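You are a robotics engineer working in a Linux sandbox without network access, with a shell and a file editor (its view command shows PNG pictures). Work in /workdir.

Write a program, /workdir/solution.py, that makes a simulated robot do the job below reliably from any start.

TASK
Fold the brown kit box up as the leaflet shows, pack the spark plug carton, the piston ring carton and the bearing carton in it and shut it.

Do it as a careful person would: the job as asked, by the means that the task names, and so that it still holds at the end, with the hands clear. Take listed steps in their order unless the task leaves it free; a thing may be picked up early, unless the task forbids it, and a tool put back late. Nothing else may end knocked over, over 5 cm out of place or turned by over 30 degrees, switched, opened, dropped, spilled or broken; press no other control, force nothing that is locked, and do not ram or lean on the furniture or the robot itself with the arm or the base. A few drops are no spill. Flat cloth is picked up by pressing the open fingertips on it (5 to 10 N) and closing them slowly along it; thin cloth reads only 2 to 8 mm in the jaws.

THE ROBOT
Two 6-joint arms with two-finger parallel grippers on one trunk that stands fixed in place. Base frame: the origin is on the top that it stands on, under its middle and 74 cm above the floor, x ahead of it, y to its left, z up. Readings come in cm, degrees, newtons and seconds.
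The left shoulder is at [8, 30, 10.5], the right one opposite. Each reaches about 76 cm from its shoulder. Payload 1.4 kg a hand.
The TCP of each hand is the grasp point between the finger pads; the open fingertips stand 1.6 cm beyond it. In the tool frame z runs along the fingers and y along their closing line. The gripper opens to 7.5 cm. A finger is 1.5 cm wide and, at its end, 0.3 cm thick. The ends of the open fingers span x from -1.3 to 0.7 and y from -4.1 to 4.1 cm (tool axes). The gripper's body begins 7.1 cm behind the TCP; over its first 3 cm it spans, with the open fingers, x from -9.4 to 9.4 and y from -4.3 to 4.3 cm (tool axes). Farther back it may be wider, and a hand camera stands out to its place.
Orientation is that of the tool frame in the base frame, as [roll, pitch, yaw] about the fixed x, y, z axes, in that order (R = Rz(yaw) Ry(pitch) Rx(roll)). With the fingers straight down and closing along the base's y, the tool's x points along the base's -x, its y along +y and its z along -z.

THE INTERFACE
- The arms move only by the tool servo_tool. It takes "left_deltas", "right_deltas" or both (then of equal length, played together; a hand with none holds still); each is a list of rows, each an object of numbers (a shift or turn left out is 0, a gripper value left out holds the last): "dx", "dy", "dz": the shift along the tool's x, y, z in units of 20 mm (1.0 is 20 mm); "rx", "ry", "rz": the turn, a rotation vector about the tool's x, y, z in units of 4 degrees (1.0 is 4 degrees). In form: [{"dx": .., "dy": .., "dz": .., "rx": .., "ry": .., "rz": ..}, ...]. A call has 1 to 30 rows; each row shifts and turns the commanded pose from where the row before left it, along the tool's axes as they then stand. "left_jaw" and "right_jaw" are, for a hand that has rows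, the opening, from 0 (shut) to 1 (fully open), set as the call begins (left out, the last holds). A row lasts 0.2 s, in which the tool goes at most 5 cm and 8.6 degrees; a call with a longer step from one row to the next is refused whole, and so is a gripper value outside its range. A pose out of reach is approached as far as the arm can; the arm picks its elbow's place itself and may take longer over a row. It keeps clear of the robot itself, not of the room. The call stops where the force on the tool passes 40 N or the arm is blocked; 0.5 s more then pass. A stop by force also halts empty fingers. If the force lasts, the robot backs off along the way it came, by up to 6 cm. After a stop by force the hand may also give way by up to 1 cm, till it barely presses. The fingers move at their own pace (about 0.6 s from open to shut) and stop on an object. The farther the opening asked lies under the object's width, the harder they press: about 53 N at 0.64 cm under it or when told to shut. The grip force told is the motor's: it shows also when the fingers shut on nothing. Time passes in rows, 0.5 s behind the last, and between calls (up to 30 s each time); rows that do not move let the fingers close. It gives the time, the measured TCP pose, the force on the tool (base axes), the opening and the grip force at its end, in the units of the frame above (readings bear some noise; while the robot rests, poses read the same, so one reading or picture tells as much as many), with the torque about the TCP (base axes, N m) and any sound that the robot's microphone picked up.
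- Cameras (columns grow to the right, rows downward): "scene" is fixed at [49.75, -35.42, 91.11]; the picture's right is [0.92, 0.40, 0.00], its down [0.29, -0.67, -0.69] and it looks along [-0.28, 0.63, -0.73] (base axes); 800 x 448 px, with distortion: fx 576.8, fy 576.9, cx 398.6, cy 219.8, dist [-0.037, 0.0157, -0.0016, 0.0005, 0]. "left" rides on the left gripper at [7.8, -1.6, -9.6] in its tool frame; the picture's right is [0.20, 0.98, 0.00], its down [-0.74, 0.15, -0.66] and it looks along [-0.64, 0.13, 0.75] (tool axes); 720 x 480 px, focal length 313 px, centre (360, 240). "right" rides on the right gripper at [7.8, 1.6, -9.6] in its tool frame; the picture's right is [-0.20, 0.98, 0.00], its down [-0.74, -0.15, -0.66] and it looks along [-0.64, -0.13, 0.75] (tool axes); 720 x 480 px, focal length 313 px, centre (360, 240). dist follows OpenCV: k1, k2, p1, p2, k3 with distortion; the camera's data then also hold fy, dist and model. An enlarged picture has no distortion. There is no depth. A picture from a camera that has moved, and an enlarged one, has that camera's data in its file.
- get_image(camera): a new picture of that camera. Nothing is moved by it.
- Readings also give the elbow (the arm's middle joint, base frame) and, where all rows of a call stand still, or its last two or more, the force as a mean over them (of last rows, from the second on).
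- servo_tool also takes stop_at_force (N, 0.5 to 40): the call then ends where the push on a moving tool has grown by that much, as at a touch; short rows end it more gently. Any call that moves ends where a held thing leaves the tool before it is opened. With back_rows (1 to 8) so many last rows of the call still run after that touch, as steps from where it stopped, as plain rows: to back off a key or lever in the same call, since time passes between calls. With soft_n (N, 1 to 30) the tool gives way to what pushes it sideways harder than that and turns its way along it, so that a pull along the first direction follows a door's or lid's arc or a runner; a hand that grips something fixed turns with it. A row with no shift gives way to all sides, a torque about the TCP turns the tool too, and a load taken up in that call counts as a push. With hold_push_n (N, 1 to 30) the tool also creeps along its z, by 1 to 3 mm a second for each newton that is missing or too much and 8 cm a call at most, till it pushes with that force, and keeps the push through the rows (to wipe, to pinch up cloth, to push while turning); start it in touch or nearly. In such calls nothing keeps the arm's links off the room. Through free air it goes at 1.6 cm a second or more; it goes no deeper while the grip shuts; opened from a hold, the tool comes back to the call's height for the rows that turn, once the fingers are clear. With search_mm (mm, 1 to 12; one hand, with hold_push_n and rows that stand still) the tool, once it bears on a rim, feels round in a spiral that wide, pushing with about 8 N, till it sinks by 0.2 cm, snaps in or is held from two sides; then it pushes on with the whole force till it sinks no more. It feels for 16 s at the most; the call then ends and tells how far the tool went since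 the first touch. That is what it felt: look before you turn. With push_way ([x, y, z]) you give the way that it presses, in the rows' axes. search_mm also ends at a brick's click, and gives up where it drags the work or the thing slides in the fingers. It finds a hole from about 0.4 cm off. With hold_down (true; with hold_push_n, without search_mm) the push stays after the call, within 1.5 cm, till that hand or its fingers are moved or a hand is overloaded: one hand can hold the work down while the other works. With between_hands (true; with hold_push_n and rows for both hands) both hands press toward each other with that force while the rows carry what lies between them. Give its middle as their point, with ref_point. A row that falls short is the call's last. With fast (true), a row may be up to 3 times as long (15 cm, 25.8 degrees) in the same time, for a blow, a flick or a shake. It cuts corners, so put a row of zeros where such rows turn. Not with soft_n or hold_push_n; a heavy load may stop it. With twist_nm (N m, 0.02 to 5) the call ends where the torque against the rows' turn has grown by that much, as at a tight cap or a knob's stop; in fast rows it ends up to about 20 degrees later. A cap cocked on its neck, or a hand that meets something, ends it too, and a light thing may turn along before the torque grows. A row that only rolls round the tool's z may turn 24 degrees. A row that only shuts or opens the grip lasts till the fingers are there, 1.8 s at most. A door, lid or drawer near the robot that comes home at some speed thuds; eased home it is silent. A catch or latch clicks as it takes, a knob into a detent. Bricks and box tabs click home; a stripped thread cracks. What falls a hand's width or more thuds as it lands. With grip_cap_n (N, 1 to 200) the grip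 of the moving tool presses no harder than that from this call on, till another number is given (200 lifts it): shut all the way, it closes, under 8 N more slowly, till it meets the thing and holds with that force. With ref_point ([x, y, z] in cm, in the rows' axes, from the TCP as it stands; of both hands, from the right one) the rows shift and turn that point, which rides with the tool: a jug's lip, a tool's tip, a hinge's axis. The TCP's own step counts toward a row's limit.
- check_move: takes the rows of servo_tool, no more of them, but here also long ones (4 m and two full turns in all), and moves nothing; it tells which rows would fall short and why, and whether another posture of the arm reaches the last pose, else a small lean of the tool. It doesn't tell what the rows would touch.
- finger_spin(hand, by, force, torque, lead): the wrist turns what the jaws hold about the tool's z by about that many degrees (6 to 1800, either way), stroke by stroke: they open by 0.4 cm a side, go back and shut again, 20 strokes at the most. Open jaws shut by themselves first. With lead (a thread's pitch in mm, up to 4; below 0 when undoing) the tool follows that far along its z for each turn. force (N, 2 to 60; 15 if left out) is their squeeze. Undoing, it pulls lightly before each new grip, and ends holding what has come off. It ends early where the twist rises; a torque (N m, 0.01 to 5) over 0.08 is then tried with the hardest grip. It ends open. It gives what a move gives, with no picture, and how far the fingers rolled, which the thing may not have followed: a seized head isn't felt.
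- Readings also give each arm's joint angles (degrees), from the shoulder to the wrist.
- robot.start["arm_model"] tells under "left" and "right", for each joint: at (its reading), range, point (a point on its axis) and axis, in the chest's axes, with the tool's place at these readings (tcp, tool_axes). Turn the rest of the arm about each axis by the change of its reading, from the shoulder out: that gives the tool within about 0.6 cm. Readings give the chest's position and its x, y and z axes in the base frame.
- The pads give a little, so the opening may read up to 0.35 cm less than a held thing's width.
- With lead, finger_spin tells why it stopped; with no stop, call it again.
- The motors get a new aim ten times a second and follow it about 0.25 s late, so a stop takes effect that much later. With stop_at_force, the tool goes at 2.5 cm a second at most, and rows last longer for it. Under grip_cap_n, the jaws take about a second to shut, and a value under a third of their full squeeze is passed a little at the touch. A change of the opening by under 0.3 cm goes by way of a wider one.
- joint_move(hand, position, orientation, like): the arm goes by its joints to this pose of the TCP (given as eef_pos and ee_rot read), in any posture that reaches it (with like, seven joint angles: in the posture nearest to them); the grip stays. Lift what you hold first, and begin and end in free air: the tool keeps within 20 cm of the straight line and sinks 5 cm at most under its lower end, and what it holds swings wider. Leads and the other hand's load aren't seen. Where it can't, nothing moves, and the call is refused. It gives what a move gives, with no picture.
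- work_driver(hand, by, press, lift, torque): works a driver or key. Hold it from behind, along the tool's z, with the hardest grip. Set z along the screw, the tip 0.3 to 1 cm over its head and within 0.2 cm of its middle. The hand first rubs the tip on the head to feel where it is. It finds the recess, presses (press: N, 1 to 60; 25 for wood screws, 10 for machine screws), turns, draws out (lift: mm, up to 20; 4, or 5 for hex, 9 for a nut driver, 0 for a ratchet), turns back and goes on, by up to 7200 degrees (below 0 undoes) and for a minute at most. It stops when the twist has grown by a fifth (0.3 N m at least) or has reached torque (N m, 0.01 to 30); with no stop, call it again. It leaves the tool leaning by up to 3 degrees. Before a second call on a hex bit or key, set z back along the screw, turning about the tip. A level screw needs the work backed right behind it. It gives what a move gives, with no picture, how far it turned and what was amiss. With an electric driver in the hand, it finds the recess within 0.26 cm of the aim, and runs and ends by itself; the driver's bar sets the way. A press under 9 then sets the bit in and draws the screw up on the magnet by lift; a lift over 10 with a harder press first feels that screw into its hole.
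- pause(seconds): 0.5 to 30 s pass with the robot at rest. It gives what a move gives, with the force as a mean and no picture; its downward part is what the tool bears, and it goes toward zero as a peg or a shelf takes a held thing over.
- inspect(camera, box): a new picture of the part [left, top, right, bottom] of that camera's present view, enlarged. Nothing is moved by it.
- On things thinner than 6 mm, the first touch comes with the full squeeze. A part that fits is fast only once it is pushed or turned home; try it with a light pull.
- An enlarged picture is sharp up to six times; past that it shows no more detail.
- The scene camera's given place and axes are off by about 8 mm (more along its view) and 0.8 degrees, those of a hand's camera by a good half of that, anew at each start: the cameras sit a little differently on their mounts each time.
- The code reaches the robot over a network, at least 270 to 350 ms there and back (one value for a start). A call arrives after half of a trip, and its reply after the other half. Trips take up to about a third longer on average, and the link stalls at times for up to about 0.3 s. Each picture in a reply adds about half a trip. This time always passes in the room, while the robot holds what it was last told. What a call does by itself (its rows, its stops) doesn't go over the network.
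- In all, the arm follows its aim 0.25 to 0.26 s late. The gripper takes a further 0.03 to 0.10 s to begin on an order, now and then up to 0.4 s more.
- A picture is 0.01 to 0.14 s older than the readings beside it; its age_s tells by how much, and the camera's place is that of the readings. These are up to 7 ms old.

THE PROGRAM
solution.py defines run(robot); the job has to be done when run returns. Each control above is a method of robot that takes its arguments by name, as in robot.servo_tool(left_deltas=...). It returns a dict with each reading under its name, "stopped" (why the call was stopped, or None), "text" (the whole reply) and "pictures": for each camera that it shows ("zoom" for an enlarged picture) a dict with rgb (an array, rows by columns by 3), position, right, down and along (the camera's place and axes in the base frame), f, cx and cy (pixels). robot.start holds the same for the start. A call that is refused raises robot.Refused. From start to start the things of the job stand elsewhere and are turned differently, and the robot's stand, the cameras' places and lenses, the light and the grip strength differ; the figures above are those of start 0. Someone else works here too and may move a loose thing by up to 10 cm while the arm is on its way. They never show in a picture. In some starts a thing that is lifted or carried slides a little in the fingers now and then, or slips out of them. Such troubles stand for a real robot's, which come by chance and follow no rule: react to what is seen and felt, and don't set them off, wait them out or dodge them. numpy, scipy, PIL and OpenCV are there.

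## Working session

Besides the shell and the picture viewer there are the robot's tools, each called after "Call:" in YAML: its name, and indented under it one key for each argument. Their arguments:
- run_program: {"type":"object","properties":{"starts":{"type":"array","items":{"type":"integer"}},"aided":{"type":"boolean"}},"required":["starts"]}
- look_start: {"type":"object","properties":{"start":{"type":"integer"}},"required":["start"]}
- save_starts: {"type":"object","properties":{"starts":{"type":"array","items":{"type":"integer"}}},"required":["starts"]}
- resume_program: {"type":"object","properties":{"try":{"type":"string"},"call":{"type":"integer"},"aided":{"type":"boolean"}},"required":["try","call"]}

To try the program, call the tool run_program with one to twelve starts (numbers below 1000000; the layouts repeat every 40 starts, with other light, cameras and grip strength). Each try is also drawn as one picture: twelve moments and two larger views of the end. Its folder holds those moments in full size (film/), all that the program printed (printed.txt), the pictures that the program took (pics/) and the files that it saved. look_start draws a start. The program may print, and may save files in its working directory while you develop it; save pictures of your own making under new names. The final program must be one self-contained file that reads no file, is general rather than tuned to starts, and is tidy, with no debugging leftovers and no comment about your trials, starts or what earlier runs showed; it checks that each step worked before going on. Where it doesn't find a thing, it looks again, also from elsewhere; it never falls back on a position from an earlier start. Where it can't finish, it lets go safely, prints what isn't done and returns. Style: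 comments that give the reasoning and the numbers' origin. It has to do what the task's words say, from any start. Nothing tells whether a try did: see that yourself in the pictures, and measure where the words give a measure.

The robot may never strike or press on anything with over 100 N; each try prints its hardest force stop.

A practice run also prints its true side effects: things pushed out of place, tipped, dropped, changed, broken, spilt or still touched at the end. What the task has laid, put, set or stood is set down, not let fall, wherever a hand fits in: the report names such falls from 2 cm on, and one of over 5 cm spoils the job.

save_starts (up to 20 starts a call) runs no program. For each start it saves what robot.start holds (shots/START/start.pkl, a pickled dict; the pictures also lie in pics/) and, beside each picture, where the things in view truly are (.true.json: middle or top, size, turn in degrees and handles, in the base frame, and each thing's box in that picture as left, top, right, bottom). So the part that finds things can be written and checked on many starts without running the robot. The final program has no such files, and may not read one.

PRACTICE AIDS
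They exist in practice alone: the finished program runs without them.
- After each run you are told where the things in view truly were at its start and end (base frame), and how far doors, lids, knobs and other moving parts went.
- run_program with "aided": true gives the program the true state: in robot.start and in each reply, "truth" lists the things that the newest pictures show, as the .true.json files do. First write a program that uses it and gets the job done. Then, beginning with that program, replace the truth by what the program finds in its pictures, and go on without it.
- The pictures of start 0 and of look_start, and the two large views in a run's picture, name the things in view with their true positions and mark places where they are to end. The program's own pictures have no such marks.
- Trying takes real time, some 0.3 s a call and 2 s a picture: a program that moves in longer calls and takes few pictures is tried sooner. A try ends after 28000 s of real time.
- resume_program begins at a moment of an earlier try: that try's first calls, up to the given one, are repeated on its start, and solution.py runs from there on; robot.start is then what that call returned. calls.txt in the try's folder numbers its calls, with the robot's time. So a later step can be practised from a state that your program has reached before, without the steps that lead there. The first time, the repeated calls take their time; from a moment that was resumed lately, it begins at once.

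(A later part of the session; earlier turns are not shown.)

```bash
cd /workdir && cat src/dev.py; cat ol; cat cl.py; ./ol 52:0 | cut -c1-200
```

```text
# ---- development only
import pickle, builtins, time, traceback, base64, types
np.set_printoptions(precision=1, suppress=True, linewidth=200)
P = globals().get('P', {})
_out = []
def print(*a):
    if not _out: _out.append(open('out.txt', 'w'))
    builtins.print(*a, file=_out[0], flush=True)
short = lambda n: ''.join(w[0] for w in n.split()) if n != 'lid' else n
fm = lambda v, d=1: str(np.round(v, d).tolist()).replace(' ', '').replace('.0,', ',').replace('.0]', ']')
class Spy:
    def __init__(s, robot):
        s.r, s.start, s.Refused, s.truth, s.log, s.local, s.fresh, s.looks = robot, robot.start, robot.Refused, {}, [], type(robot).__name__ == 'Sim', {}, []
        s.note('start', robot.start, {})
    n = property(lambda s: len(s.log) - 1 + P.get('call', 0))
    def note(s, name, r, k):
        if 'left_eef_pos' in r: s.last = r
        s.now = {t['name'].replace('brown kit box ', ''): t for t in r.get('truth', [])}; s.truth.update(s.now); s.fresh.update(s.now)
        s.log.append(dict(name=name, read={k: v for k, v in s.last.items() if k not in ('pictures', 'truth', 'text')}, truth=s.now, pics={c: {k: v for k, v in (p or {}).items() if k != 'rgb'} for c, p in r['pictures'].items()}))
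        extra = [l for l in r['text'].split('\n') if l and not l.startswith(('clock', 'left_', 'right_', 'chest', 'left joints', 'right joints', 'stops so'))]
        if extra and name == 'servo_tool': print('  !', s.n, [e[:160] for e in extra])
        return r
    def __getattr__(s, name): return lambda **k: s.note(name, getattr(s.r, name)(**k), k)
    G = np.eye(4)
    def place(s, n): t = s.truth[n]; return place_of(s.G @ planar(*t['centre'][:2], t['yaw']))
    def box(s): return Box(s.place('brown kit box'), {n: s.truth[n]['now'] for n in FOLDS if n in s.truth})
NAMES = dict(black='spares tray', yellow='spark plug carton', blue='piston ring carton', green='bearing carton')
class DevEyes(Eyes):
    def picture(e, hand):
        v = super().picture(hand); v.n = e.s.n; v.read = e.s.log[-1]['read']; v.truth = e.s.now; return v
    def match(e, view, guesses, names, spreads=(0, 12)):
        rec = dict(n=view.n, hand=view.hand, state=e.state.copy(), cov=e.covariance.copy(), guesses=[(g.place, g.angles) for g in guesses], names=list(names), spreads=spreads, read=view.read, grey=view.grey, truth=view.truth, G=e.s.G)
        f = super().match(view, guesses, names, spreads)
        if not e.__dict__.get('quiet'):
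            e.s.looks.append(dict(rec, fit=f and (f.box.place, f.box.angles, f.state))); e.tags.append(view.hand[0] + ('%d/%d' % (100 * f.borne.sum() / f.seen.sum(), f.seen.sum()) + '?' * len(doubtful(f, names)) if f else '-'))
        return f
    def search_box(e, box, views):
        e.quiet = 1; b = super().search_box(box, views); e.quiet = 0; print(e.s.n, 'search', fm(b.place)); return b
    def judge(e, b, tag, names):
        s = e.s; o = [s.n, tag, *e.tags, fm(b.place)]; e.tags = []; bad = False
        if 'brown kit box' in s.fresh:
            t = s.box(); d = b.place - t.place; d[2] = wrap(d[2]); o += ['d' + fm(d)]; bad = np.hypot(*d[:2]) > (1.2 if s.G[0, 3] else 2.5) or abs(d[2]) > 4
            for n in FOLDS:
                if n in s.fresh:
                    m = abs(b.angles[n] - t.angles[n])
                    if n in names or m > 5: o += ['%s=%.0f(%.0f)' % (short(n), b.angles[n], t.angles[n])]
                    bad |= m > (40 if n in ('wall top', 'inner wall') else 14)
            if bad:
                o += ['WRONG']
                if P.get('fix'): b = Box(t.place, {**b.angles, **{n: t.angles[n] for n in FOLDS if n in s.fresh}})
        else: o += ['%s=%.0f' % (short(n), b.angles[n]) for n in names]
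        if tag == 'look' or names or bad: print(*o)
        return b
    def find_box(e, guesses, names=(), count=1):
        e.s.fresh = {}; e.tags = []
        try: b = super().find_box(guesses, names, count)
        except Trouble as t:
            print('LOST', t, *e.tags)
            if not P.get('fix'): raise
            b = guesses[0]
        return e.judge(b, 'look', names)
    def glance(e, hand, box, names=()):
        e.s.fresh = {}; e.tags = []; b = super().glance(hand, box, names)
        if not b: print(e.s.n, 'GLANCE fails')
        return b and (e.judge(b, 'glance', names) if names else b)
class TrueEyes(DevEyes):
    def picture(e, hand):
        e.s.get_image(camera=hand); v = View.__new__(View); v.lens = e.lenses[hand]; v.camera = e.arms.pose(hand) @ v.lens.mount; v.free = v.lens.past_gripper(OPEN); return v
    def find_box(e, guesses, names=(), count=1):
        e.tags = []; used = {}
        for k in range(min(count, 2)): e.view_of(guesses[0].edge_points()[EDGE_CREASE == 0][::5], swung_by(names)[EDGE_PANEL[EDGE_CREASE == 0][::5]] + .15, [HANDS[k]] if count > 1 else HANDS, used)
        b = e.s.box(); print(e.s.n, 'look', fm(b.place), *['%s=%.0f' % (short(n), b.angles[n]) for n in names]); return b
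    def glance(e, hand, box, names=()): return e.s.box()
    def find_all(e):
        e.survey(); return e.s.box(), TRAY.at(e.s.place('spares tray')), {n: c.at(e.s.place(n)) for n, c in CARTONS.items()}
class DevJob(Job):
    def make_room(j, task):
        w = super().make_room(task); script = task.script; f = getattr(script, 'func', script)
        print(j.s.n, '>', f.__name__, short(getattr(script, 'keywords', {}).get('name', '')), *w, 'room %.1f' % script_room(script(j.box.at(ORIGIN), *w), [j.box.frame], j.box.at(ORIGIN).standing(task.outcome))[0]); return w
    def move_box(j, goal): print(j.s.n, 'move box to', fm(goal)); super().move_box(goal)
    def move_tray(j, goal): print(j.s.n, 'move tray to', fm(goal)); super().move_tray(goal)
    def look(j, *a, **k):
        if j.s.local and a and list(a[0].values()) == [24]: j.s.r.fold({n: 22 for n in a[0]}, j.s.r.d.eq_active[-1])
        if 'place' in k: print(j.s.n, 'to', fm(k['place'], 0))
        super().look(*a, **k); j.keep()
    def keep(j):
        e = j.eyes; j.kept[j.s.n] = dict(state=e.state.copy(), cov=e.covariance.astype('f4'), greys=dict(e.greys), lenses={h: vars(l) for h, l in e.lenses.items()}, box=(j.box.place, j.box.angles), tray=j.tray.place, home=j.tray_home, front=j.tray_hand, cartons={n: c.place for n, c in j.cartons.items()}, G=j.s.G, step=j.step)
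_spot, _run = spot, run
def run(robot):
    global spot, sag
    s = Spy(robot); K = P.get('kept') and pickle.loads(base64.b64decode(P['kept']))
    if s.local: sag = lambda q: 0
    a = Arms(s); E = TrueEyes if s.local else DevEyes
    if s.local or K:
        s.start = dict(s.start, pictures={h: dict(rgb=np.zeros((480, 720, 3)), f=313, cx=360, cy=240, position=apply(a.sent[h], (7.8, -1.6 * SIDE[h], -9.6)), **{k: a.sent[h][:3, :3] @ v for k, v in dict(right=(.2 * SIDE[h], .98, 0), down=(-.74, .15 * SIDE[h], -.66), along=(-.64, .13 * SIDE[h], .75)).items()}) for h in HANDS})
    e = E(a); j = DevJob(a, e); e.s = j.s = s; e.tags = []; j.kept = {}
    def spot(view, block, spread, *least):
        n = NAMES[block.colour]; f = block.at(s.place(n)) if s.local else _spot(view, block, spread, *least); d = ''
        if f and n in s.now and not s.local: d = f.place - s.place(n); d[2] = wrap(d[2], 90 if block.colour == 'blue' else 180); d = 'd' + fm(d)
        print(s.n, 'spot', block.colour, fm(f.place) if f else 'NONE', d, *(['z', s.now[n]['centre'][2], s.now[n].get('tilt', '')] if n in s.now else [])); return f
    if K:
        e.believe(K['state'], K['cov'].astype(float) + 1e-6 * np.eye(59)); e.greys = K['greys']; e.first_pictures = {h: [0] * 7 for h in HANDS}
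        for h in HANDS: vars(e.lenses[h]).update(K['lenses'][h])
        j.box, j.tray, j.tray_home, j.tray_hand, s.G = Box(*K['box']), TRAY.at(K['tray']), K['home'], K['front'], K['G']; j.cartons = {n: CARTONS[n].at(p) for n, p in K['cartons'].items()}; j.keep_above([j.box])
    elif P.get('first'):
        j.box, j.tray, j.cartons = e.find_all(); j.tray_hand = 'left' if j.tray.place[1] > j.box.place[1] else 'right'
    try:
        j.step = P.get('first', K['step'] if K else 0)
        if 'exp' in globals(): exp(s, a, j)
        for j.step, (name, step) in list(enumerate(j.steps()))[j.step:P.get('last', 99) + 1]:
            print('==', j.step, name, 'call', s.n, 'clock', round(s.last['clock'])); step()
            if j.step == 0 and 'brown kit box' in s.truth and not s.local: s.G = j.box.frame @ np.linalg.inv(s.box().frame); print('errors', fm(e.state[:18]), fm(e.state[18:36]))
            if s.local and s.r.__dict__.get('clicked'): s.r.d.eq_active[-3:] = True
        print('DONE')
    except Exception as t:
        print('TROUBLE', t if isinstance(t, Trouble) else '|'.join(l.strip() for l in traceback.format_exc().split('\n') if '^^' not in l)[-330:]); a.back_off()
    finally:
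        if not s.local: pickle.dump(dict(log=s.log, looks=s.looks, kept=j.kept, lenses={h: vars(l) for h, l in e.lenses.items()}, call=P.get('call', 0)), open('log.pkl', 'wb'))
    for h in HANDS:
        with suppress(Trouble): a.park(h)
    s.get_image(camera='scene')
    print('END clock', round(s.last['clock']), *['%s=%.0f' % (short(k), t['now']) for k, t in s.truth.items() if 'now' in t])
#!/usr/bin/env python3
import sys,re,os,glob
# ol RUN:START[:from[:to]] | N (replica)
for a in sys.argv[1:]:
    p=a.split(':')
    f=f'/tmp/lj/{p[1]}/out.txt' if p[0]=='' else glob.glob(f'/workdir/runs/{int(p[0]):03d}_*start{p[1]}/out.txt')[0]
    lo,hi=(list(map(int,p[2:]))+[0,99999][len(p)-2:]);n=0;o=[]
    for l in open(f).read().split('\n'):
        m=re.match(r'\s*!? ?(\d+) ',l) or re.search(r'call (\d+)',l)
        if m: n=int(m[1])
        if not lo<=n<=hi or l.startswith(('END','DONE')) or not l or (l.startswith('Backing') and ('stopped' in l or 'reach' in l)): continue
        l=re.sub(r' +z [\d.]+ 0$','',l)
        for x,y in (('move box to','MB'),('move tray to','MT'),(' look ',' '),(' room ',' '),(' left ',' L '),(' right ',' R '),('the force on the tool passed its limit at','force'),(' (the readings are from after the stop)',''),('; the commanded pose is now the measured one',''),('stopped in ',''),('the arm was ',''),(' (hand on something outside)','*'),('out of reach, approached as far as the arm can: ','OOR '),('(left hand)','L'),('(right hand)','R'),('  ! ','!'),('spot ','')): l=l.replace(x,y)
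        o.append(l[:int(os.environ.get('W',170))])
    print(f'[{a}]','; '.join(o))
import sys,pickle,glob,runpy,numpy as np,subprocess
def lib():
    subprocess.run(['/workdir/mk','','/dev/null','/tmp/lib_cl.py']);return runpy.run_path('/tmp/lib_cl.py')
def load(r,s):
    d=glob.glob(f'/workdir/runs/{int(r):03d}_*start{s}')[0];return d,pickle.load(open(d+'/log.pkl','rb'))
if __name__=='__main__':
    globals().update({k:v for k,v in lib().items() if not k.startswith('__') and k!='print'})
    for a in sys.argv[1:]:
        r,s,lo,hi=a.split(':')[:4];d,L=load(r,s);print(a);c0=L['call']
        for n in range(int(lo),int(hi)+1):
            e=L['log'][n-c0];p=L['log'][n-c0-1]
            if e['name']!='servo_tool': continue
            K=L['kept'][max([k for k in L['kept'] if k<n] or [min(L['kept'])])];F=np.linalg.inv(planar(*K['box'][0]))
            for h in HANDS:
                R=e['read']
                if np.abs(np.subtract(R[h+'_eef_pos'],p['read'][h+'_eef_pos'])).max()<.02 and abs(R[h+'_opening']-p['read'][h+'_opening'])<.05 and np.linalg.norm(np.subtract(R[h+'_contact_force'],p['read'][h+'_contact_force']))<6: continue
                q=joints(pose(Rotation.from_euler('xyz',R[h+'_ee_rot'],degrees=True).as_matrix(),R[h+'_eef_pos']),h);T=F@true_pose(q,K['state'][ARM[h]],h);o=R[h+'_opening']
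                print(' ',n,h[0],fm(apply(T,[(0,-o/2,TIP),(0,o/2,TIP)] if o>1 else (0,0,TIP)),2),'z',fm(T[:3,2],2),'o',o,'F',fm(F[:3,:3]@R[h+'_contact_force'],0),'q',fm(q,0))
[52:0] == 0 find the things and make call 0 clock 0; 12 search [20.4,22.6,110.7]; 26 l100/154 r100/155 l100/181 r99/202 l100/171 r100/164 [21.5,23,112.8] d[-0.5,0.1,0.8]; 28 yellow [15.8,61.9,-138.5] 
```

```bash
cd /workdir && ./ol 52:0
```

```text
[52:0] == 0 find the things and make call 0 clock 0; 12 search [20.4,22.6,110.7]; 26 l100/154 r100/155 l100/181 r99/202 l100/171 r100/164 [21.5,23,112.8] d[-0.5,0.1,0.8]; 28 yellow [15.8,61.9,-138.5] d[-1.6,0.4,0.5]; 30 blue [21.2,55.9,-228.5] d[-1.3,0.2,0.5]; 31 green [26.9,49.5,-138.5] d[-1.2,0.2,0.5]; 33 black [21.2,55.5,-138.5] d[-1.6,0.1,0.5]; 33 MB [22,0,116]; !39 ['row 16 L: force 40 N']; 40 to [22,0,116]; 42 l100/71 [21.7,7.4,109.9] d[-0.4,-0.2,0.9]; 49 to [22,0,116]; 51 r98/225 [22.4,0.7,115.5] d[0.1,-0.1,0.5]; 67 l99/168 r98/225 l100/165 r100/177 l100/169 r96/145 l100/128 r98/182 [22.3,1,115.9] d[-0,0.2,0.9]; errors [-1.9,0.7,0.4,3,0,1.3,0.7,-0.3,-0,0.1,-0.5,0.1,0,0.1,0.8,0.1,-0.1,-0.1] [1.2,0.2,-0.1,-3.9,-0.6,-5.2,-0.7,0.3,-0.1,-0.1,-1,-0.1,0.1,-0,-0.1,0.3,0.1,0.1]; == 1 raise the sides call 67 clock 204; 67 > pinch_up ls R -1 10 0 3.7; !74 ['row 14 R: force 40 N; the commanded pose is now the measured on']; !75 ['right hand OOR row 6 (row 6: joint 4 at its end (1 is at the shoulder); short by 0.6 cm and 0.0 degrees)']; !76 ['right hand OOR row 2 (row 2: joint 4 at its end (1 is at the shoulder); short by 0.8 cm and 1.0 degrees)']; 80 r98/116? r98/175 [22.2,0.7,116] d[-0.1,-0,0.1] ls=20(19); 80 > crease_over ls R -1 0 0 4.0; 92 r99/211 [22,1.3,117.1] d[0.2,0,0.2] ls=62(62); 92 MB [22,0,132]; 100 to [22,0,132]; 102 r87/250 [22.7,-0.2,131.8] d[-0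,0.1,0.9]; 102 > crease_over ls R -1 20 0 4.7; 114 r91/187 [22.6,-0.2,132.3] d[0.1,0.1,0.4] ls=88(89) lfe=-20(-21) lbe=-21(-21); 114 > pinch_up iw L 1 0 0 3.8; 125 l93/247 [22.7,-0.5,134.2] d[-0,0.1,0.3] iw=6(2); 125 > pinch_up iw L 1 0 -3 3.3; 135 l94/245 [22.8,-1.6,135] d[0,0,0.1] iw=16(12); 135 > pinch_up rs R 1 0 -3 3.3; 146 r94/153 [23,-2.4,133.9] d[-0,-0,-0] rs=23(22); 146 MB [24,-2,100]; 154 to [24,-2,100]; 156 r97/175 [23.4,-2.2,101.3] d[-0,0.1,0.4]; 156 > crease_over rs L 1 -12 0 2.8; !161 ['row 7 L: force 40 N']; 164 l97/163 [23.4,-2.3,101.4] d[-0,0,0.5] rs=23(22); 164 > crease_over rs L 1 -12 -3 2.8; !168 ['row 8 L: force 40 N']; 171 l96/163 [23.4,-2.3,101.4] d[-0,0,0.5] rs=23(22); 171 > crease_over rs L 1 -12 3 2.6; !175 ['row 9 L: force 40 N']; 178 l97/161 [23.4,-2.3,101.4] d[-0,0,0.5] rs=23(22); 178 > crease_over rs L 1 -20 0 2.7; !182 ['row 7 L: force 40 N']; 185 l96/161 [23.4,-2.3,101.4] d[-0,0,0.5] rs=23(22); 185 > crease_over rs L 1 -20 -3 3.5; !189 ['row 7 L: force 40 N']; 192 l95/163 [23.4,-2.3,101.4] d[-0,0,0.5] rs=23(22); 192 > crease_over rs L 1 -12 0 2.7; !196 ['row 8 L: force 40 N']; 199 l96/161 [23.4,-2.3,101.4] d[-0.1,0,0.5] rs=23(22); TROUBLE the R side does not stay up
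```

```bash
cd /workdir && ./ol 52:7
```

```text
[52:7] == 0 find the things and make call 0 clock 0; 12 search [14.5,6.7,-96.3]; 24 l98/153 r100/172 l99/169 r97/169 l98/175 r97/169 [15.1,6.8,-94.5] d[-0.8,-0.1,-0.5]; 26 yellow [21.8,-18.6,-171.5] d[-0.8,0.1,1.5]; 28 blue [22.8,-26.7,-263] d[-0.8,-0.2,0]; 30 green [23.3,-34.9,-173] d[-1.3,-0.1,0]; 32 black [22.8,-26.6,-173] d[-0.8,0.3,0]; 32 MT [29.5,-31,-90]; 41 black [29.2,-31.7,-93] d[-1.1,-0.2,0]; 43 l98/162 [15,7,-94.1] d[-0.9,0.1,-0.1]; 43 MB [16,6,-132]; 50 to [16,6,-132]; 52 r96/128 [12.5,1.6,-121] d[-1,-0.1,-0]; !57 ['row 5 L: force 40 N']; 58 to [16,6,-132]; 60 l100/131 [13.2,2.1,-121.6] d[-0.8,-0.1,0.4]; 66 to [16,6,-132]; 68 l100/153 [15.4,5.5,-130.7] d[-0.9,-0.1,0.3]; 82 l100/153 r96/193 l100/168 r97/183 l100/171 r97/139 l95/118 r95/151 [15.5,5.5,-131.1] d[-0.8,-0.1,-0.1]; errors [0.5,0.4,0.6,0.1,0.8,1.8,-0.2,0,-0.1,0.3,-1,0,-0.1,0.1,0.2,0.1,0.2,0.1] [-0.5,0.7,0.1,2.6,-1,-1.7,0.2,-0,-0.2,-0.2,-0.5,-0,0.6,0,0.7,0,0.2,-0.1]; == 1 raise the sides call 82 clock 210; 82 > pinch_up ls L 1 0 0 4.4; !88 ['row 4 L: force 40 N']; 91 l100/133 [15.7,5.7,-131.3] d[0.1,0.1,-0.2] ls=-2(0); 91 > pinch_up ls L 1 0 -3 4.8; 101 l100/134 [15.4,5.9,-131.3] d[-0.1,0.3,-0.2] ls=24(22); 101 > crease_over ls L 1 0 -3 3.9; !105 ['row 9 L: force 40 N']; 108 l98/150 [15.5,5.8,-131.1] d[-0,0.2,0] ls=24(22); 108 > crease_over ls L 1 0 3 3.0; !112 ['row 9 L: force 40 N']; 115 l100/152 [15.5,5.8,-131.1] d[-0,0.2,0] ls=24(22); 115 > crease_over ls L 1 -12 0 4.1; !119 ['row 8 L: force 40 N']; 122 l98/151 [15.5,5.8,-131.1] d[-0,0.2,0] ls=24(22); 122 > crease_over ls L 1 -12 -3 6.9; 134 l91/209 [15.5,5.5,-131.1] d[-0,0.1,0] ls=63(63); 134 > crease_over ls L 1 -20 -3 2.7; 148 l98/181? l96/148 [15.3,5,-131] d[-0,0,0.1] ls=90(89) lfe=-23(-21) lbe=-21(-21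); 148 MB [16,6,156]; 156 to [16,6,-204]; 158 l93/182 [15.9,5.3,-203.6] d[0.1,0.1,0.5]; 158 > pinch_up iw L 1 0 -3 3.5; 172 l77/147? l93/190? l92/82 [16.1,5.3,-206.6] d[0.1,0.1,-0.5] iw=2(-1); 172 > pinch_up iw L 1 0 0 2.9; 182 l84/147 [16,5.2,-207.1] d[-0,0.1,-1] iw=14(11); 182 MB [28,10,164]; 190 to [26,9,-198]; 192 r94/251 [27.2,9.7,-198.2] d[0,-0,-0.1]; 192 > pinch_up rs R 1 -10 0 3.1; 203 r92/267 [27.4,9.5,-198.7] d[0,-0,-0.6] rs=23(21); 203 MB [26,8,92]; 211 to [26,8,-268]; 213 r96/162 [25.7,7.6,-267.4] d[-0.1,0.2,-0.3]; 213 > crease_over rs L 1 0 -3 4.1; !218 ['row 9 L: force 40 N']; 221 l98/178 [25.8,7.4,-267.7] d[-0.1,0,-0.6] rs=22(21); 221 > crease_over rs L 1 -12 -3 3.5; 233 l76/225 [25.8,7.9,-267.1] d[-0,1.2,1] rs=72(63) WRONG; 233 MB [26,6,44]; 242 to [26,6,44]; 244 r93/240 [26.8,6.8,43.2] d[0.1,-0,-0.7]; 244 > crease_over rs L 1 -20 0 2.1; 257 l95/129 [26.7,6.5,43.4] d[0.1,-0.1,0.5] rs=91(89) rfe=-21(-21) rbe=-21(-22); == 2 fold the ears in call 257 clock 697; 257 MB [26,4,-12]; 265 to [26,4,-12]; 267 l97/248 [26.3,5,-10.9] d[0.1,0.1,0.2]; 267 > wipe_ear lbe L -1 20 3.4; 282 r96/324 [26.1,5,-11.1] d[-0.1,0.1,0.1] ls=76(77) lbe=90(92); 282 > set_wall rs R -1 20 0 3.9; 292 r98/257 [25.9,4.8,-10.8] d[-0.1,0.1,0.3] rs=81(81); 292 > wipe_ear rbe L -1 20 3.4; 308 r87/278 [26,4.6,-10.6] d[0,-0,0.5] rs=80(79) rbe=92(96); 308 > wipe_ear lfe R 1 20 1.9; 323 l87/327 [25.9,4.7,-10.9] d[-0.1,-0,0.2] ls=81(80) lfe=89(90); 323 > wipe_ear rfe R 1 20 4.6; 339 l87/245 [26,4.6,-10.5] d[0.2,-0.1,0.6] rs=76(76) rfe=92(94); == 3 roll the front wall over and lock it call 339 clock 898; 339 > lead_front  R -1 20 2.9; !346 ['row 7 R: force 40 N']; 355 r96/276?? r97/300?? r90/214?? [25.9,5.2,-11] d[-0.1,0.1,0.1] fw=0(0) wt=-1(5) iw=15(11); 355 > lead_front  R -1 20 2.6; !362 ['row 7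 R: force 40 N']; 371 r93/287?? r97/292?? r92/213?? [25.8,5.5,-11.2] d[-0.1,0.1,-0.1] fw=1(0) wt=-0(5) iw=15(11); 371 > lead_front  R -1 20 2.5; !378 ['row 7 R: force 40 N']; 387 r94/286?? r97/286?? r97/248?? [25.9,5.9,-11.4] d[-0.2,0.1,-0.3] fw=0(0) wt=2(5) iw=13(11); 387 > lead_front  R -1 20 2.4; !394 ['row 7 R: force 47 N']; 403 r91/304??? r97/280?? r97/291?? [25.9,6.3,-11.6] d[-0.1,0.1,-0.5] fw=1(0) wt=-3(5) iw=18(11); 403 > lead_front  R -1 20 2.2; !411 ['row 7 R: force 40 N']; 420 r95/285?? r96/307?? r95/151?? [26,6.5,-11.9] d[-0.1,0,0.2] fw=0(-0) wt=-1(5) iw=17(11); 420 > lead_front  R -1 20 2.2; !427 ['row 7 R: force 40 N']; 436 r92/290?? r97/304?? r91/285?? [26,7.1,-12] d[-0.2,0.1,0.1] fw=-0(0) wt=0(5) iw=16(11); 436 > lead_front  R -1 20 2.0; !443 ['row 7 R: force 40 N']; 452 r93/285?? r97/303?? r91/280?? [26,7.5,-12.1] d[-0.2,-0,-0] fw=-1(0) wt=-0(5) iw=18(11); 452 > lead_front  R -1 20 1.8; !459 ['row 7 R: force 43 N']; 468 r93/289?? r96/302?? r93/284?? [26,7.7,-12.2] d[-0.3,-0.1,-0.1] fw=-1(0) wt=-1(5) iw=18(11); 468 > lead_front  R -1 20 1.8; !475 ['row 7 R: force 40 N']; 484 r93/287?? r97/302?? r91/279?? [26.1,8.1,-12.3] d[-0.2,-0,-0.2] fw=-1(0) wt=1(5) iw=17(11); TROUBLE the inner wall's tabs do not click into their slots
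```

```bash
cd /workdir && python3 cl.py 52:0:158:161 52:0:82:86 52:7:103:105 52:7:124:128 52:7:342:346 52:7:86:88 52:0:72:74 52:0:37:39 52:7:55:57
```

```text
52:0:158:161
  158 l [[13.01,-0.72,10.07],[15.46,-0.71,8.29]] z [-0.57,-0.21,-0.79] o 3.02 F [-0,-3,0] q [30,-39,144,37,72,48]
  158 r [[-35.64,-3.28,15.2],[-32.85,-4.36,15.2]] z [-0.06,-0.17,-0.98] o 3.0 F [0,1,-1] q [-12,6,89,79,91,5]
  160 l [[12.93,-0.5,5.98],[15.37,-0.48,4.21]] z [-0.57,-0.21,-0.79] o 3.02 F [0,0,2] q [30,-38,153,27,72,48]
  161 l [[12.71,-0.53,2.19],[15.17,-0.49,0.43]] z [-0.57,-0.2,-0.8] o 3.02 F [0,-0,0] q [31,-33,160,16,72,49]
  161 r [[-35.61,-3.28,15.2],[-32.82,-4.36,15.2]] z [-0.06,-0.17,-0.98] o 3.0 F [-0,-1,1] q [-11,6,89,79,91,5]
52:0:82:86
  83 r [[-15.52,-0.16,4.46],[-13.03,-0.15,6.26]] z [0.59,-0.01,-0.81] o 3.07 F [-1,-0,1] q [16,19,104,68,54,-6]
  84 r [[-12.65,-0.2,0.42],[-10.16,-0.17,2.22]] z [0.59,-0.01,-0.81] o 3.07 F [-1,-2,0] q [21,21,111,54,54,0]
  85 r [-10.75,-0.05,2.47] z [0.66,-0.01,-0.75] o 0.43 F [-1,1,8] q [20,21,111,56,49,-0]
  86 r [-7.37,-0.17,3.89] z [-0.33,-0.02,-0.94] o 0.24 F [2,1,9] q [54,28,89,76,107,35]
52:7:103:105
  104 l [[-12.86,3.28,5.61],[-15.31,3.29,3.87]] z [0.58,0.01,-0.82] o 3.0 F [-0,-0,1] q [18,22,101,72,56,-30]
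  105 l [[-11.82,3.61,2.01],[-14.33,3.65,0.36]] z [0.55,0.03,-0.83] o 3.0 F [-0,1,-0] q [20,22,108,61,57,-26]
52:7:124:128
  125 l [[-12.82,3.53,5.91],[-15.22,3.53,4.17]] z [0.57,0.21,-0.79] o 2.96 F [-0,1,1] q [15,13,112,60,51,-26]
  126 l [[-10.15,3.94,2.14],[-12.58,3.95,0.44]] z [0.56,0.23,-0.8] o 2.96 F [-3,1,2] q [20,12,121,45,51,-19]
  127 l [-10.21,3.81,2.36] z [0.64,0.22,-0.73] o 0.23 F [0,-2,6] q [19,14,120,49,46,-19]
  128 l [-7.76,4.04,3.16] z [-0.35,0.23,-0.91] o 0.23 F [1,-2,8] q [61,6,117,50,112,15]
52:7:342:346
  342 l [-1.72,3.96,8.11] z [-0,-0.67,-0.74] o 0.51 F [1,0,0] q [20,2,120,48,47,12]
  343 l [-1.78,4.08,0.26] z [-0.01,-0.66,-0.75] o 0.39 F [0,2,25] q [21,11,130,29,48,12]
  344 r [[0.39,-19.15,8.32],[0.38,-16.72,10.08]] z [0.34,0.55,-0.76] o 3.0 F [3,0,1] q [27,-41,145,34,77,50]
  345 r [[0.22,-18.95,4.29],[0.24,-16.52,6.05]] z [0.34,0.55,-0.76] o 3.0 F [1,-2,1] q [27,-39,154,24,77,51]
  346 l [-1.98,3.59,1.01] z [-0.02,-0.69,-0.73] o 0.51 F [-0,0,0] q [21,11,130,30,46,13]
  346 r [[0.36,-18.56,0.35],[0.39,-16.11,2.09]] z [0.34,0.54,-0.77] o 3.0 F [-0,0,1] q [29,-33,161,11,79,52]
52:7:86:88
  86 l [[-8.01,0.2,3.47],[-15.5,0.24,3.32]] z [0.02,0,-1] o 7.49 F [0,1,2] q [40,5,117,57,87,-3]
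  87 l [[-8.06,-0.08,0.04],[-15.54,-0.01,-0.14]] z [0.02,-0.01,-1] o 7.49 F [-1,1,28] q [40,8,122,50,87,-3]
  88 l [[-7.94,-0.38,0.54],[-14.69,-0.32,0.21]] z [0.05,-0.02,-1] o 6.75 F [-0,-0,2] q [40,7,122,51,86,-3]
  88 r [[21.94,42.01,15.05],[15.52,38.15,15]] z [-0.08,0.15,-0.99] o 7.49 F [-1,-0,0] q [-10,2,92,73,91,1]
52:0:72:74
  72 r [[-15.53,-0.35,0.05],[-8.07,-0.36,0.15]] z [0.01,-0.16,-0.99] o 7.46 F [2,-2,28] q [39,12,117,46,91,19]
  73 r [[-14.78,-0.31,0.05],[-8.19,-0.31,0.15]] z [0.02,-0.15,-0.99] o 6.6 F [-2,-2,29] q [39,13,116,47,91,20]
  74 l [[22.03,-23.48,13.94],[29.24,-25.5,13.69]] z [-0.08,-0.16,-0.98] o 7.49 F [-1,-0,1] q [-10,0,97,70,88,-3]
  74 r [[-12.86,-0.24,4.76],[-9.64,-0.16,1.67]] z [-0.68,-0.15,-0.71] o 4.46 F [-2,1,0] q [60,33,92,79,130,43]
52:0:37:39
  37 l [[15.8,-1.64,4.09],[13.27,-8.69,4.05]] z [-0,0.01,-1] o 7.49 F [-0,-1,1] q [38,-17,134,59,89,-55]
  38 l [[15.76,-1.4,0.3],[13.21,-8.44,0.25]] z [-0,0.01,-1] o 7.49 F [1,0,20] q [38,-14,141,49,89,-55]
  39 l [[0.65,3.39,0.61],[-1.79,-3.7,0.61]] z [0.01,-0,-1] o 7.49 F [-1,0,0] q [62,13,113,50,90,-31]
  39 r [[-47.08,5.01,14.82],[-40.58,1.29,14.85]] z [-0.08,-0.15,-0.99] o 7.49 F [-0,0,-0] q [-11,6,91,79,91,4]
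52:7:55:57
  55 l [[-7.15,3.49,3.91],[-9.46,-3.63,3.93]] z [0.01,-0.01,-1] o 7.49 F [0,1,1] q [50,-6,126,59,88,90]
  56 l [[-7.24,3.43,0.32],[-9.58,-3.69,0.37]] z [-0,-0.01,-1] o 7.49 F [-1,-2,20] q [51,-3,132,50,88,90]
  57 l [[-7.75,3.7,0.54],[-10.15,-3.39,0.57]] z [0.01,-0.01,-1] o 7.49 F [1,-1,0] q [49,-3,132,51,87,87]
```

```bash
cd /workdir && ./ol 52:35:0:380 | sed 's/ [lr][0-9]*\/[0-9]*?*//g'; ./ol 52:24:0:380| sed 's/ [lr][0-9]*\/[0-9]*?*//g'
```

```text
[52:35:0:380] == 0 find the things and make call 0 clock 0; 12 search [16.4,47.4,-183]; 24 [16.5,47.1,-185] d[0.3,-0.3,-1]; 26 yellow [24.4,13,-160] d[-0,0.2,0]; 28 blue [27.2,5.5,-250] d[-0,-0,0]; 30 green [30.3,-2,-161.5] d[0.2,0.4,-1.5]; 32 black [27.3,5,-160] d[0,-0.1,0]; 32 MT [29.5,-31,-90]; 41 black [29,-29.4,-93] d[-0.2,-0.2,0]; 42 [16.6,47.2,-184.8] d[0.4,-0.2,-0.8]; 42 MB [16,10,156]; !47 ['row 19 L: force 40 N']; 48 to [16,10,-204]; 68 search [16.2,29,158.5]; 70 l- l- l- l- [16.1,28.7,158] d[0.4,-0.3,-1]; 76 to [16,10,156]; 78 [16.4,15.2,147.3] d[0.3,-0.1,-0.7]; 85 to [16,10,156]; 87 [16.2,11.2,151.5] d[0.3,0.2,-0.5]; 102 [15.9,11,151.2] d[0,-0,-0.8]; errors [-0,0.3,-0.1,-0.9,-1.5,-0.8,-0.1,-0,-0,0,-0.8,0.1,0.1,-0.2,-0.1,0.1,-0.5,-0.3] [-0.5,0.5,0.1,0.5,0.1,-2.4,0.1,0,-0.1,-0.1,-1.1,-0.1,-0,-0,0.6,0.3,0.1,-0]; == 1 raise the sides call 102 clock 270; 102 > pinch_up ls L 1 0 0 3.4; 115 [15.8,11,151.4] d[0.2,-0.1,0.3] ls=23(19); 115 > crease_over ls R -1 12 0 4.9; 128 [15.5,11.8,152] d[-0.1,0.1,0.8] ls=61(63); 128 MB [24,12,156]; 136 to [22,12,155]; 138 [22.7,11.9,154.5] d[-0.1,-0.1,0.3]; 138 > crease_over ls R -1 20 -3 2.6; 150 [22.4,12.4,154.7] d[-0.2,0,0.5] ls=87(89) lfe=-19(-20) lbe=-20(-20); 150 > pinch_up iw L 1 0 0 3.9; 162 [22.4,12,154.5] d[0,-0,0.4] iw=15(15); 162 MB [24,14,92]; 170 to [24,14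,92]; 172 [23.4,14.3,92.4] d[0.1,-0.1,0.2]; 172 > pinch_up rs L 1 0 -3 3.5; 184 [23.2,14.2,91.6] d[0,0,-0.6] rs=21(20); 184 MB [26,14,92]; 192 to [26,14,92]; 194 [26.7,14,92.2] d[0.2,-0.1,0]; 194 > crease_over rs L 1 0 0 2.8; !198 ['row 9 L: force 40 N']; 201 [26.5,14,91.8] d[0,-0,-0.3] rs=22(20); 201 MB [26,14,92]; 209 to [26,14,92]; 211 [26.4,13.9,92] d[0.1,-0.1,-0.1]; 211 > crease_over rs L 1 0 -3 5.0; 223 [26.1,12.7,91.5] d[0,0.1,0.3] rs=62(62); 223 MB [26,12,44]; 231 to [26,12,44]; 233 [26.1,12.7,44.9] d[-0.1,0.1,0.7]; 233 > crease_over rs L 1 -20 0 2.1; 245 [26,12.4,44.6] d[-0.1,-0,-0.6] rs=89(90) rbe=-25(-25); == 2 fold the ears in call 245 clock 667; 245 MB [26,4,-12]; 253 to [26,4,-12]; 255 [26.6,4.2,-10.9] d[0.1,0,0.9]; 255 > wipe_ear lbe L -1 20 4.0; 270 [26.5,4.2,-11.2] d[-0.1,-0,0.6] ls=78(78) lbe=93(94); 270 > set_wall rs R -1 20 0 4.1; 280 [26.2,4.2,-10.9] d[0,-0,-0.1] rs=80(81); 280 > wipe_ear rbe L -1 20 3.5; 295 [26.2,4.2,-11] d[0,0,-0.1] rs=79(80) rbe=98(98); 295 > wipe_ear lfe R 1 20 1.7; 309 [26.1,4.1,-11.1] d[-0,-0.1,-0.3] ls=79(79) lfe=91(92); 309 > wipe_ear rfe R 1 20 4.7; 323 [26.1,4.3,-10.9] d[-0,0.1,-0] rs=75(76) rfe=93(93); == 3 roll the front wall over and lock it call 323 clock 865; 323 > lead_front  R -1 20 2.9; !330 ['row 7 R: force 40 N']; 339 [26.1,4.6,-11.2] d[-0.1,0.1,0.7] fw=1(0) wt=-3(1) iw=15(15); 339 > pinch_up iw L -1 0 -3 1.8; 350 [26.2,5.7,-10.8] d[-0,0.1,0] iw=25(26); 350 > lead_front  R -1 20 2.5; !357 ['row 7 R: force 40 N']; 366 [26.3,5.9,-10.9] d[-0,0.1,-0.1] fw=1(0) wt=-3(1) iw=25(25); 366 > lead_front  R -1 20 2.5; !373 ['row 7 R: force 40 N']
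[52:24:0:380] == 0 find the things and make call 0 clock 0; 12 search [15.7,4.3,-115.3]; 25 [15.3,4.4,-114.1] d[-1.1,0.3,-0.1]; 27 yellow [18.1,-23.2,-101.5] d[-1.4,-0.1,-1.5]; 28 blue [26,-24.6,-190] d[-1.2,-0.1,0]; 30 green [34.2,-25.8,-102] d[-1.3,0.1,-2]; 31 black [26.4,-24.5,-100.5] d[-1.2,0,-0.5]; 31 MT [29.5,-31,-90]; 40 black [29,-30,-90] d[-1.2,-0.2,0]; 42 [15.4,4.3,-114.6] d[-1,0.2,-0.6]; 42 MB [16,6,-132]; 49 to [16,6,-132]; 51 [13,2.7,-121.9] d[-1.1,0.2,0.1]; 58 to [16,6,-132]; 60 [16.1,5.4,-129.1] d[-0.9,0.2,-0.1]; 75 [16,5.3,-129.1] d[-1,0.1,-0.1]; errors [0.6,0.8,0.4,0.3,1.3,1.4,-0.3,0,0,0.1,-1.1,-0,0.5,-0.2,-0,-0,0.2,0.1] [-0.7,0.1,0.5,3.6,-0.2,-0.5,0.3,-0,0.2,-0.1,-0,-0,0.1,0.1,-0.4,-0.1,0.3,0.3]; == 1 raise the sides call 75 clock 190; 75 > pinch_up ls L 1 0 0 4.5; !80 ['row 1 L: force 40 N']; 87 [16.1,5.5,-129.1] d[0.1,0,-0] ls=1(0); 87 > pinch_up ls L 1 0 -3 4.6; 99 [15.8,5.5,-129] d[-0.1,0.2,-0.9] ls=19(17); 99 > crease_over ls L 1 0 -3 4.1; !103 ['row 8 L: force 40 N']; 106 [15.8,5.5,-129.1] d[-0.1,0.2,-1] ls=20(17); 106 > crease_over ls L 1 0 3 3.0; 118 [15.3,4.7,-128.9] d[-0.1,-0,-0.8] ls=61(62); 118 > crease_over ls L 1 -20 -3 2.1; 132 [15,4.3,-128.5] d[0,-0,-0.4] ls=90(89) lfe=-21(-21) lbe=-22(-22); 132 MB [16,8,156]; 141 to [16,8,-204]; 143 [15.9,7,-203.4] d[0.2,-0,-0.3]; 143 > pinch_up iw L 1 0 -3 3.5; 158 [16.1,7.4,-206.7] d[0.1,0.1,-0.6] iw=-2(-1) lbe=-21(-15); 158 > pinch_up iw L 1 10 0 2.9; !163 ['row 2 L: force 40 N']; 171 [16,7.6,-206.8] d[-0,0.1,-0.7] iw=-1(-1); 171 > pinch_up iw L 1 0 -3 3.5; !177 ['row 12 L: force 40 N']; 180 [16.3,6.5,-207.7] d[0.1,0,0.4] iw=8(7); 180 > pinch_up iw L 1 0 0 2.6; 190 [16,6.3,-208.4] d[0,-0,-1.3] iw=23(21); 190 MB [26,10,92]; 199 to [26,10,-268]; 201 [25.9,10.5,-268] d[0,-0.2,0.1]; 201 > pinch_up rs L 1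 -10 -3 4.0; !206 ['row 14 L: force 41 N']; 209 [26,10.6,-268] d[0.1,-0.1,0.1] rs=-2(-0); 209 > pinch_up rs L 1 0 3 2.5; 219 [25.9,10.3,-268.1] d[0.1,-0.1,-0] rs=17(15); 219 > crease_over rs L 1 0 -3 4.7; !223 ['row 8 L: force 40 N']; 226 [26,10.2,-268.2] d[0.2,-0.1,-0.1] rs=16(15); 226 > crease_over rs L 1 -12 -3 3.2; !230 ['row 8 L: force 40 N']; 233 [26,10.2,-268.2] d[0.2,-0.1,-0.1] rs=16(15); 233 > crease_over rs L 1 12 0 2.9; !237 ['row 7 L: force 40 N']; 240 [26,10.2,-268.2] d[0.2,-0.1,-0.2] rs=16(15); 240 > crease_over rs L 1 0 -3 4.8; !244 ['row 8 L: force 40 N']; 247 [26,10.1,-268.3] d[0.2,-0.1,-0.2] rs=16(16); 247 > crease_over rs L 1 -12 -3 3.2; 259 [25.9,9.7,-268.5] d[-0,0.6,0.6] rs=65(62); 259 MB [26,10,44]; 268 to [26,10,-316]; 270 [26.5,10.5,-316.5] d[0.1,-0.4,-0.4]; 270 > crease_over rs L 1 -12 -3 2.6; 283 [25.9,10.3,-316.8] d[-0.1,-0.1,-0.7] rs=89(89) rfe=-20(-21) rbe=-22(-21); == 2 fold the ears in call 283 clock 770; 283 MB [26,4,-12]; 291 to [26,4,-372]; 293 [26.2,4.7,-370.9] d[0.1,-0,0.2]; 293 > wipe_ear lbe L -1 20 3.2; 309 [26,4.6,-370.9] d[-0.1,-0.1,0.2] ls=78(78) lbe=92(93); 309 > set_wall rs R -1 20 0 4.1; 319 [25.7,4.8,-371.1] d[-0.2,-0,0] rs=78(81); 319 > wipe_ear rbe L -1 20 3.3; 333 [26,4.7,-370.9] d[0.1,-0.2,0.1] rs=76(78) rbe=91(94); 333 > wipe_ear lfe R 1 20 1.9; 348 [25.8,4.7,-371.3] d[0,-0.2,-0.2] ls=80(80) lfe=90(91); 348 > wipe_ear rfe R 1 20 3.6; 362 [25.8,4.6,-371.3] d[-0,-0.2,-0.2] rs=74(76) rfe=91(94); == 3 roll the front wall over and lock it call 362 clock 967; 362 > lead_front  R -1 20 2.7; !369 ['row 7 R: force 40 N']; 378 [25.7,5.3,-371.2] d[-0.2,0,-0.1] fw=0(0) wt=2(2) iw=18(20); 378 > lead_front  R -1 20 2.6
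```

```bash
cd /workdir && sed -n 78,81p runs/052_start24/calls.txt | cut -c1-250; python3 cl.py 52:24:78:80 52:24:161:163 52:24:174:177 52:24:204:206 52:24:147:151 52:7:162:166 52:0:118:122 52:35:45:47 | grep -v '15\.[0-9]*\]\]'
```

```text
78 195.0 s servo_tool
79 198.2 s servo_tool
80 199.2 s servo_tool
81 201.4 s servo_tool
52:24:78:80
  78 l [[-7.52,-0.06,3.57],[-15.01,-0.04,3.14]] z [0.06,0,-1] o 7.5 F [0,-1,0] q [39,5,117,57,85,-1]
  79 l [[-7.71,-0.3,-0.03],[-15.14,-0.29,-0.27]] z [0.03,-0.01,-1] o 7.44 F [2,0,29] q [39,8,122,50,86,-1]
  80 l [[-7.63,-0.71,0.48],[-14.74,-0.71,0.14]] z [0.05,-0.02,-1] o 7.12 F [-0,-0,5] q [39,7,122,51,85,-1]
52:24:161:163
  161 l [[0.67,-11.18,3.66],[0.69,-18.67,3.21]] z [0.18,0.06,-0.98] o 7.5 F [0,0,1] q [25,5,119,65,85,-4]
  162 l [[0.38,-11.39,0.25],[0.5,-18.84,0.03]] z [0.17,0.03,-0.99] o 7.46 F [-0,4,33] q [25,8,124,57,87,-2]
  163 l [[1.28,-11.32,0.83],[1.41,-18.46,0.55]] z [0.2,0.04,-0.98] o 7.15 F [-1,0,-1] q [25,8,124,60,86,-2]
  163 r [[-36.09,33.47,14.94],[-33.95,26.29,14.91]] z [-0.17,-0.05,-0.98] o 7.5 F [-1,-0,0] q [-9,2,92,71,90,1]
52:24:174:177
  174 l [[-3.77,-11.49,3.08],[-3.79,-18.95,2.78]] z [-0.03,0.04,-1] o 7.46 F [0,-0,1] q [25,3,120,55,86,-3]
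  175 l [[-3.52,-11.67,-0.14],[-3.54,-19.08,-0.35]] z [-0.02,0.03,-1] o 7.42 F [0,2,31] q [25,6,125,48,86,-3]
  176 l [[-3.53,-11.74,-0.12],[-3.58,-18.29,-0.32]] z [-0.02,0.03,-1] o 6.55 F [1,-2,30] q [25,6,125,48,86,-3]
  177 l [[-4.25,-13.01,0.95],[-4,-16.88,3.97]] z [-0.03,-0.62,-0.79] o 4.92 F [1,-2,2] q [49,16,115,63,124,28]
  177 r [[-36.3,33.55,14.93],[-34.15,26.37,14.91]] z [-0.17,-0.05,-0.98] o 7.5 F [-0,1,-0] q [-9,2,92,71,90,1]
52:24:204:206
  205 l [[6.73,-3.55,3.04],[14.16,-3.47,2.21]] z [-0.11,-0.17,-0.98] o 7.47 F [1,-0,1] q [15,-3,126,45,85,17]
  206 l [[6.71,-3.36,0.93],[14.15,-3.36,0.45]] z [-0.06,-0.18,-0.98] o 7.46 F [-0,1,4] q [17,-1,129,41,88,18]
  206 r [[-46.92,-5.73,15],[-43.98,-6.35,14.99]] z [-0.04,-0.17,-0.98] o 3.01 F [-0,1,-1] q [-9,1,93,71,90,1]
52:24:147:151
  147 l [[-2.76,-11.5,-0.03],[-2.71,-18.91,-0.25]] z [0.01,0.03,-1] o 7.41 F [-1,3,29] q [25,4,127,49,86,1]
  148 l [[-2.74,-11.6,-0.04],[-2.71,-18.38,-0.24]] z [0.01,0.03,-1] o 6.79 F [-0,-3,29] q [26,4,127,49,86,2]
  149 l [-5,-11.34,0.28] z [-0.05,-0.57,-0.82] o 0.0 F [2,-0,23] q [53,20,112,62,119,39]
  150 l [[-3.69,-11.74,0.65],[-3.54,-18.13,4.53]] z [-0.03,-0.52,-0.85] o 7.48 F [-2,0,2] q [46,11,117,62,117,25]
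  151 l [[-2.94,-11.31,4.14],[-2.87,-18.57,6.03]] z [0,-0.25,-0.97] o 7.5 F [1,0,-1] q [37,2,117,64,102,13]
52:7:162:166
  162 l [[-2.68,-11.38,0.06],[-2.68,-18.79,-0.14]] z [0.01,0.03,-1] o 7.41 F [-0,2,28] q [29,5,125,49,87,4]
  163 l [[-2.77,-11.37,0.06],[-2.79,-18.26,-0.12]] z [0.01,0.03,-1] o 6.9 F [-1,-2,28] q [30,6,125,49,87,5]
  164 l [[-4.9,-11.4,0.35],[-4.44,-13.7,2.08]] z [-0.04,-0.6,-0.8] o 2.92 F [2,-3,27] q [54,22,108,67,121,43]
  165 l [[-3.31,-11.86,0.69],[-3.21,-18.21,4.66]] z [-0.02,-0.53,-0.85] o 7.49 F [-2,-0,1] q [49,15,114,65,117,28]
  166 l [[-2.63,-11.33,4.07],[-2.63,-18.54,6.09]] z [0.01,-0.27,-0.96] o 7.49 F [-2,1,-0] q [40,5,114,65,103,16]
52:0:118:122
  118 l [[-0.09,-11.38,3.67],[-0.06,-18.86,3.26]] z [-0,0.05,-1] o 7.49 F [-2,-0,0] q [38,25,90,61,86,-13]
  119 l [[-0.04,-11.47,-0.2],[-0.02,-18.93,-0.51]] z [0.01,0.04,-1] o 7.46 F [0,2,29] q [38,28,95,54,87,-13]
  120 l [[-0,-11.62,-0.19],[-0.02,-18.04,-0.48]] z [0,0.04,-1] o 6.43 F [1,-1,27] q [38,28,95,54,87,-13]
  121 l [[-1.19,-11.39,-0.01],[-0.69,-14.83,2.47]] z [-0.02,-0.59,-0.81] o 4.27 F [6,-5,28] q [58,30,95,55,125,15]
  122 l [[-0.4,-11.86,0.53],[-0.35,-18.22,4.49]] z [-0.01,-0.53,-0.85] o 7.49 F [-2,0,1] q [54,27,96,55,122,4]
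52:35:45:47
  45 l [[-12.26,-7.42,4.09],[-5.06,-5.35,4.05]] z [-0.08,0.25,-0.97] o 7.49 F [0,1,-0] q [-60,26,93,73,82,41]
  46 l [[-12.09,-7.72,0.49],[-4.9,-5.66,0.48]] z [-0.07,0.24,-0.97] o 7.49 F [-0,1,19] q [-60,28,98,66,83,41]
  47 l [[-14.62,15.58,0.84],[-7.16,16.24,0.81]] z [-0.03,0.26,-0.96] o 7.49 F [-0,-0,1] q [-25,-2,136,54,78,65]
```

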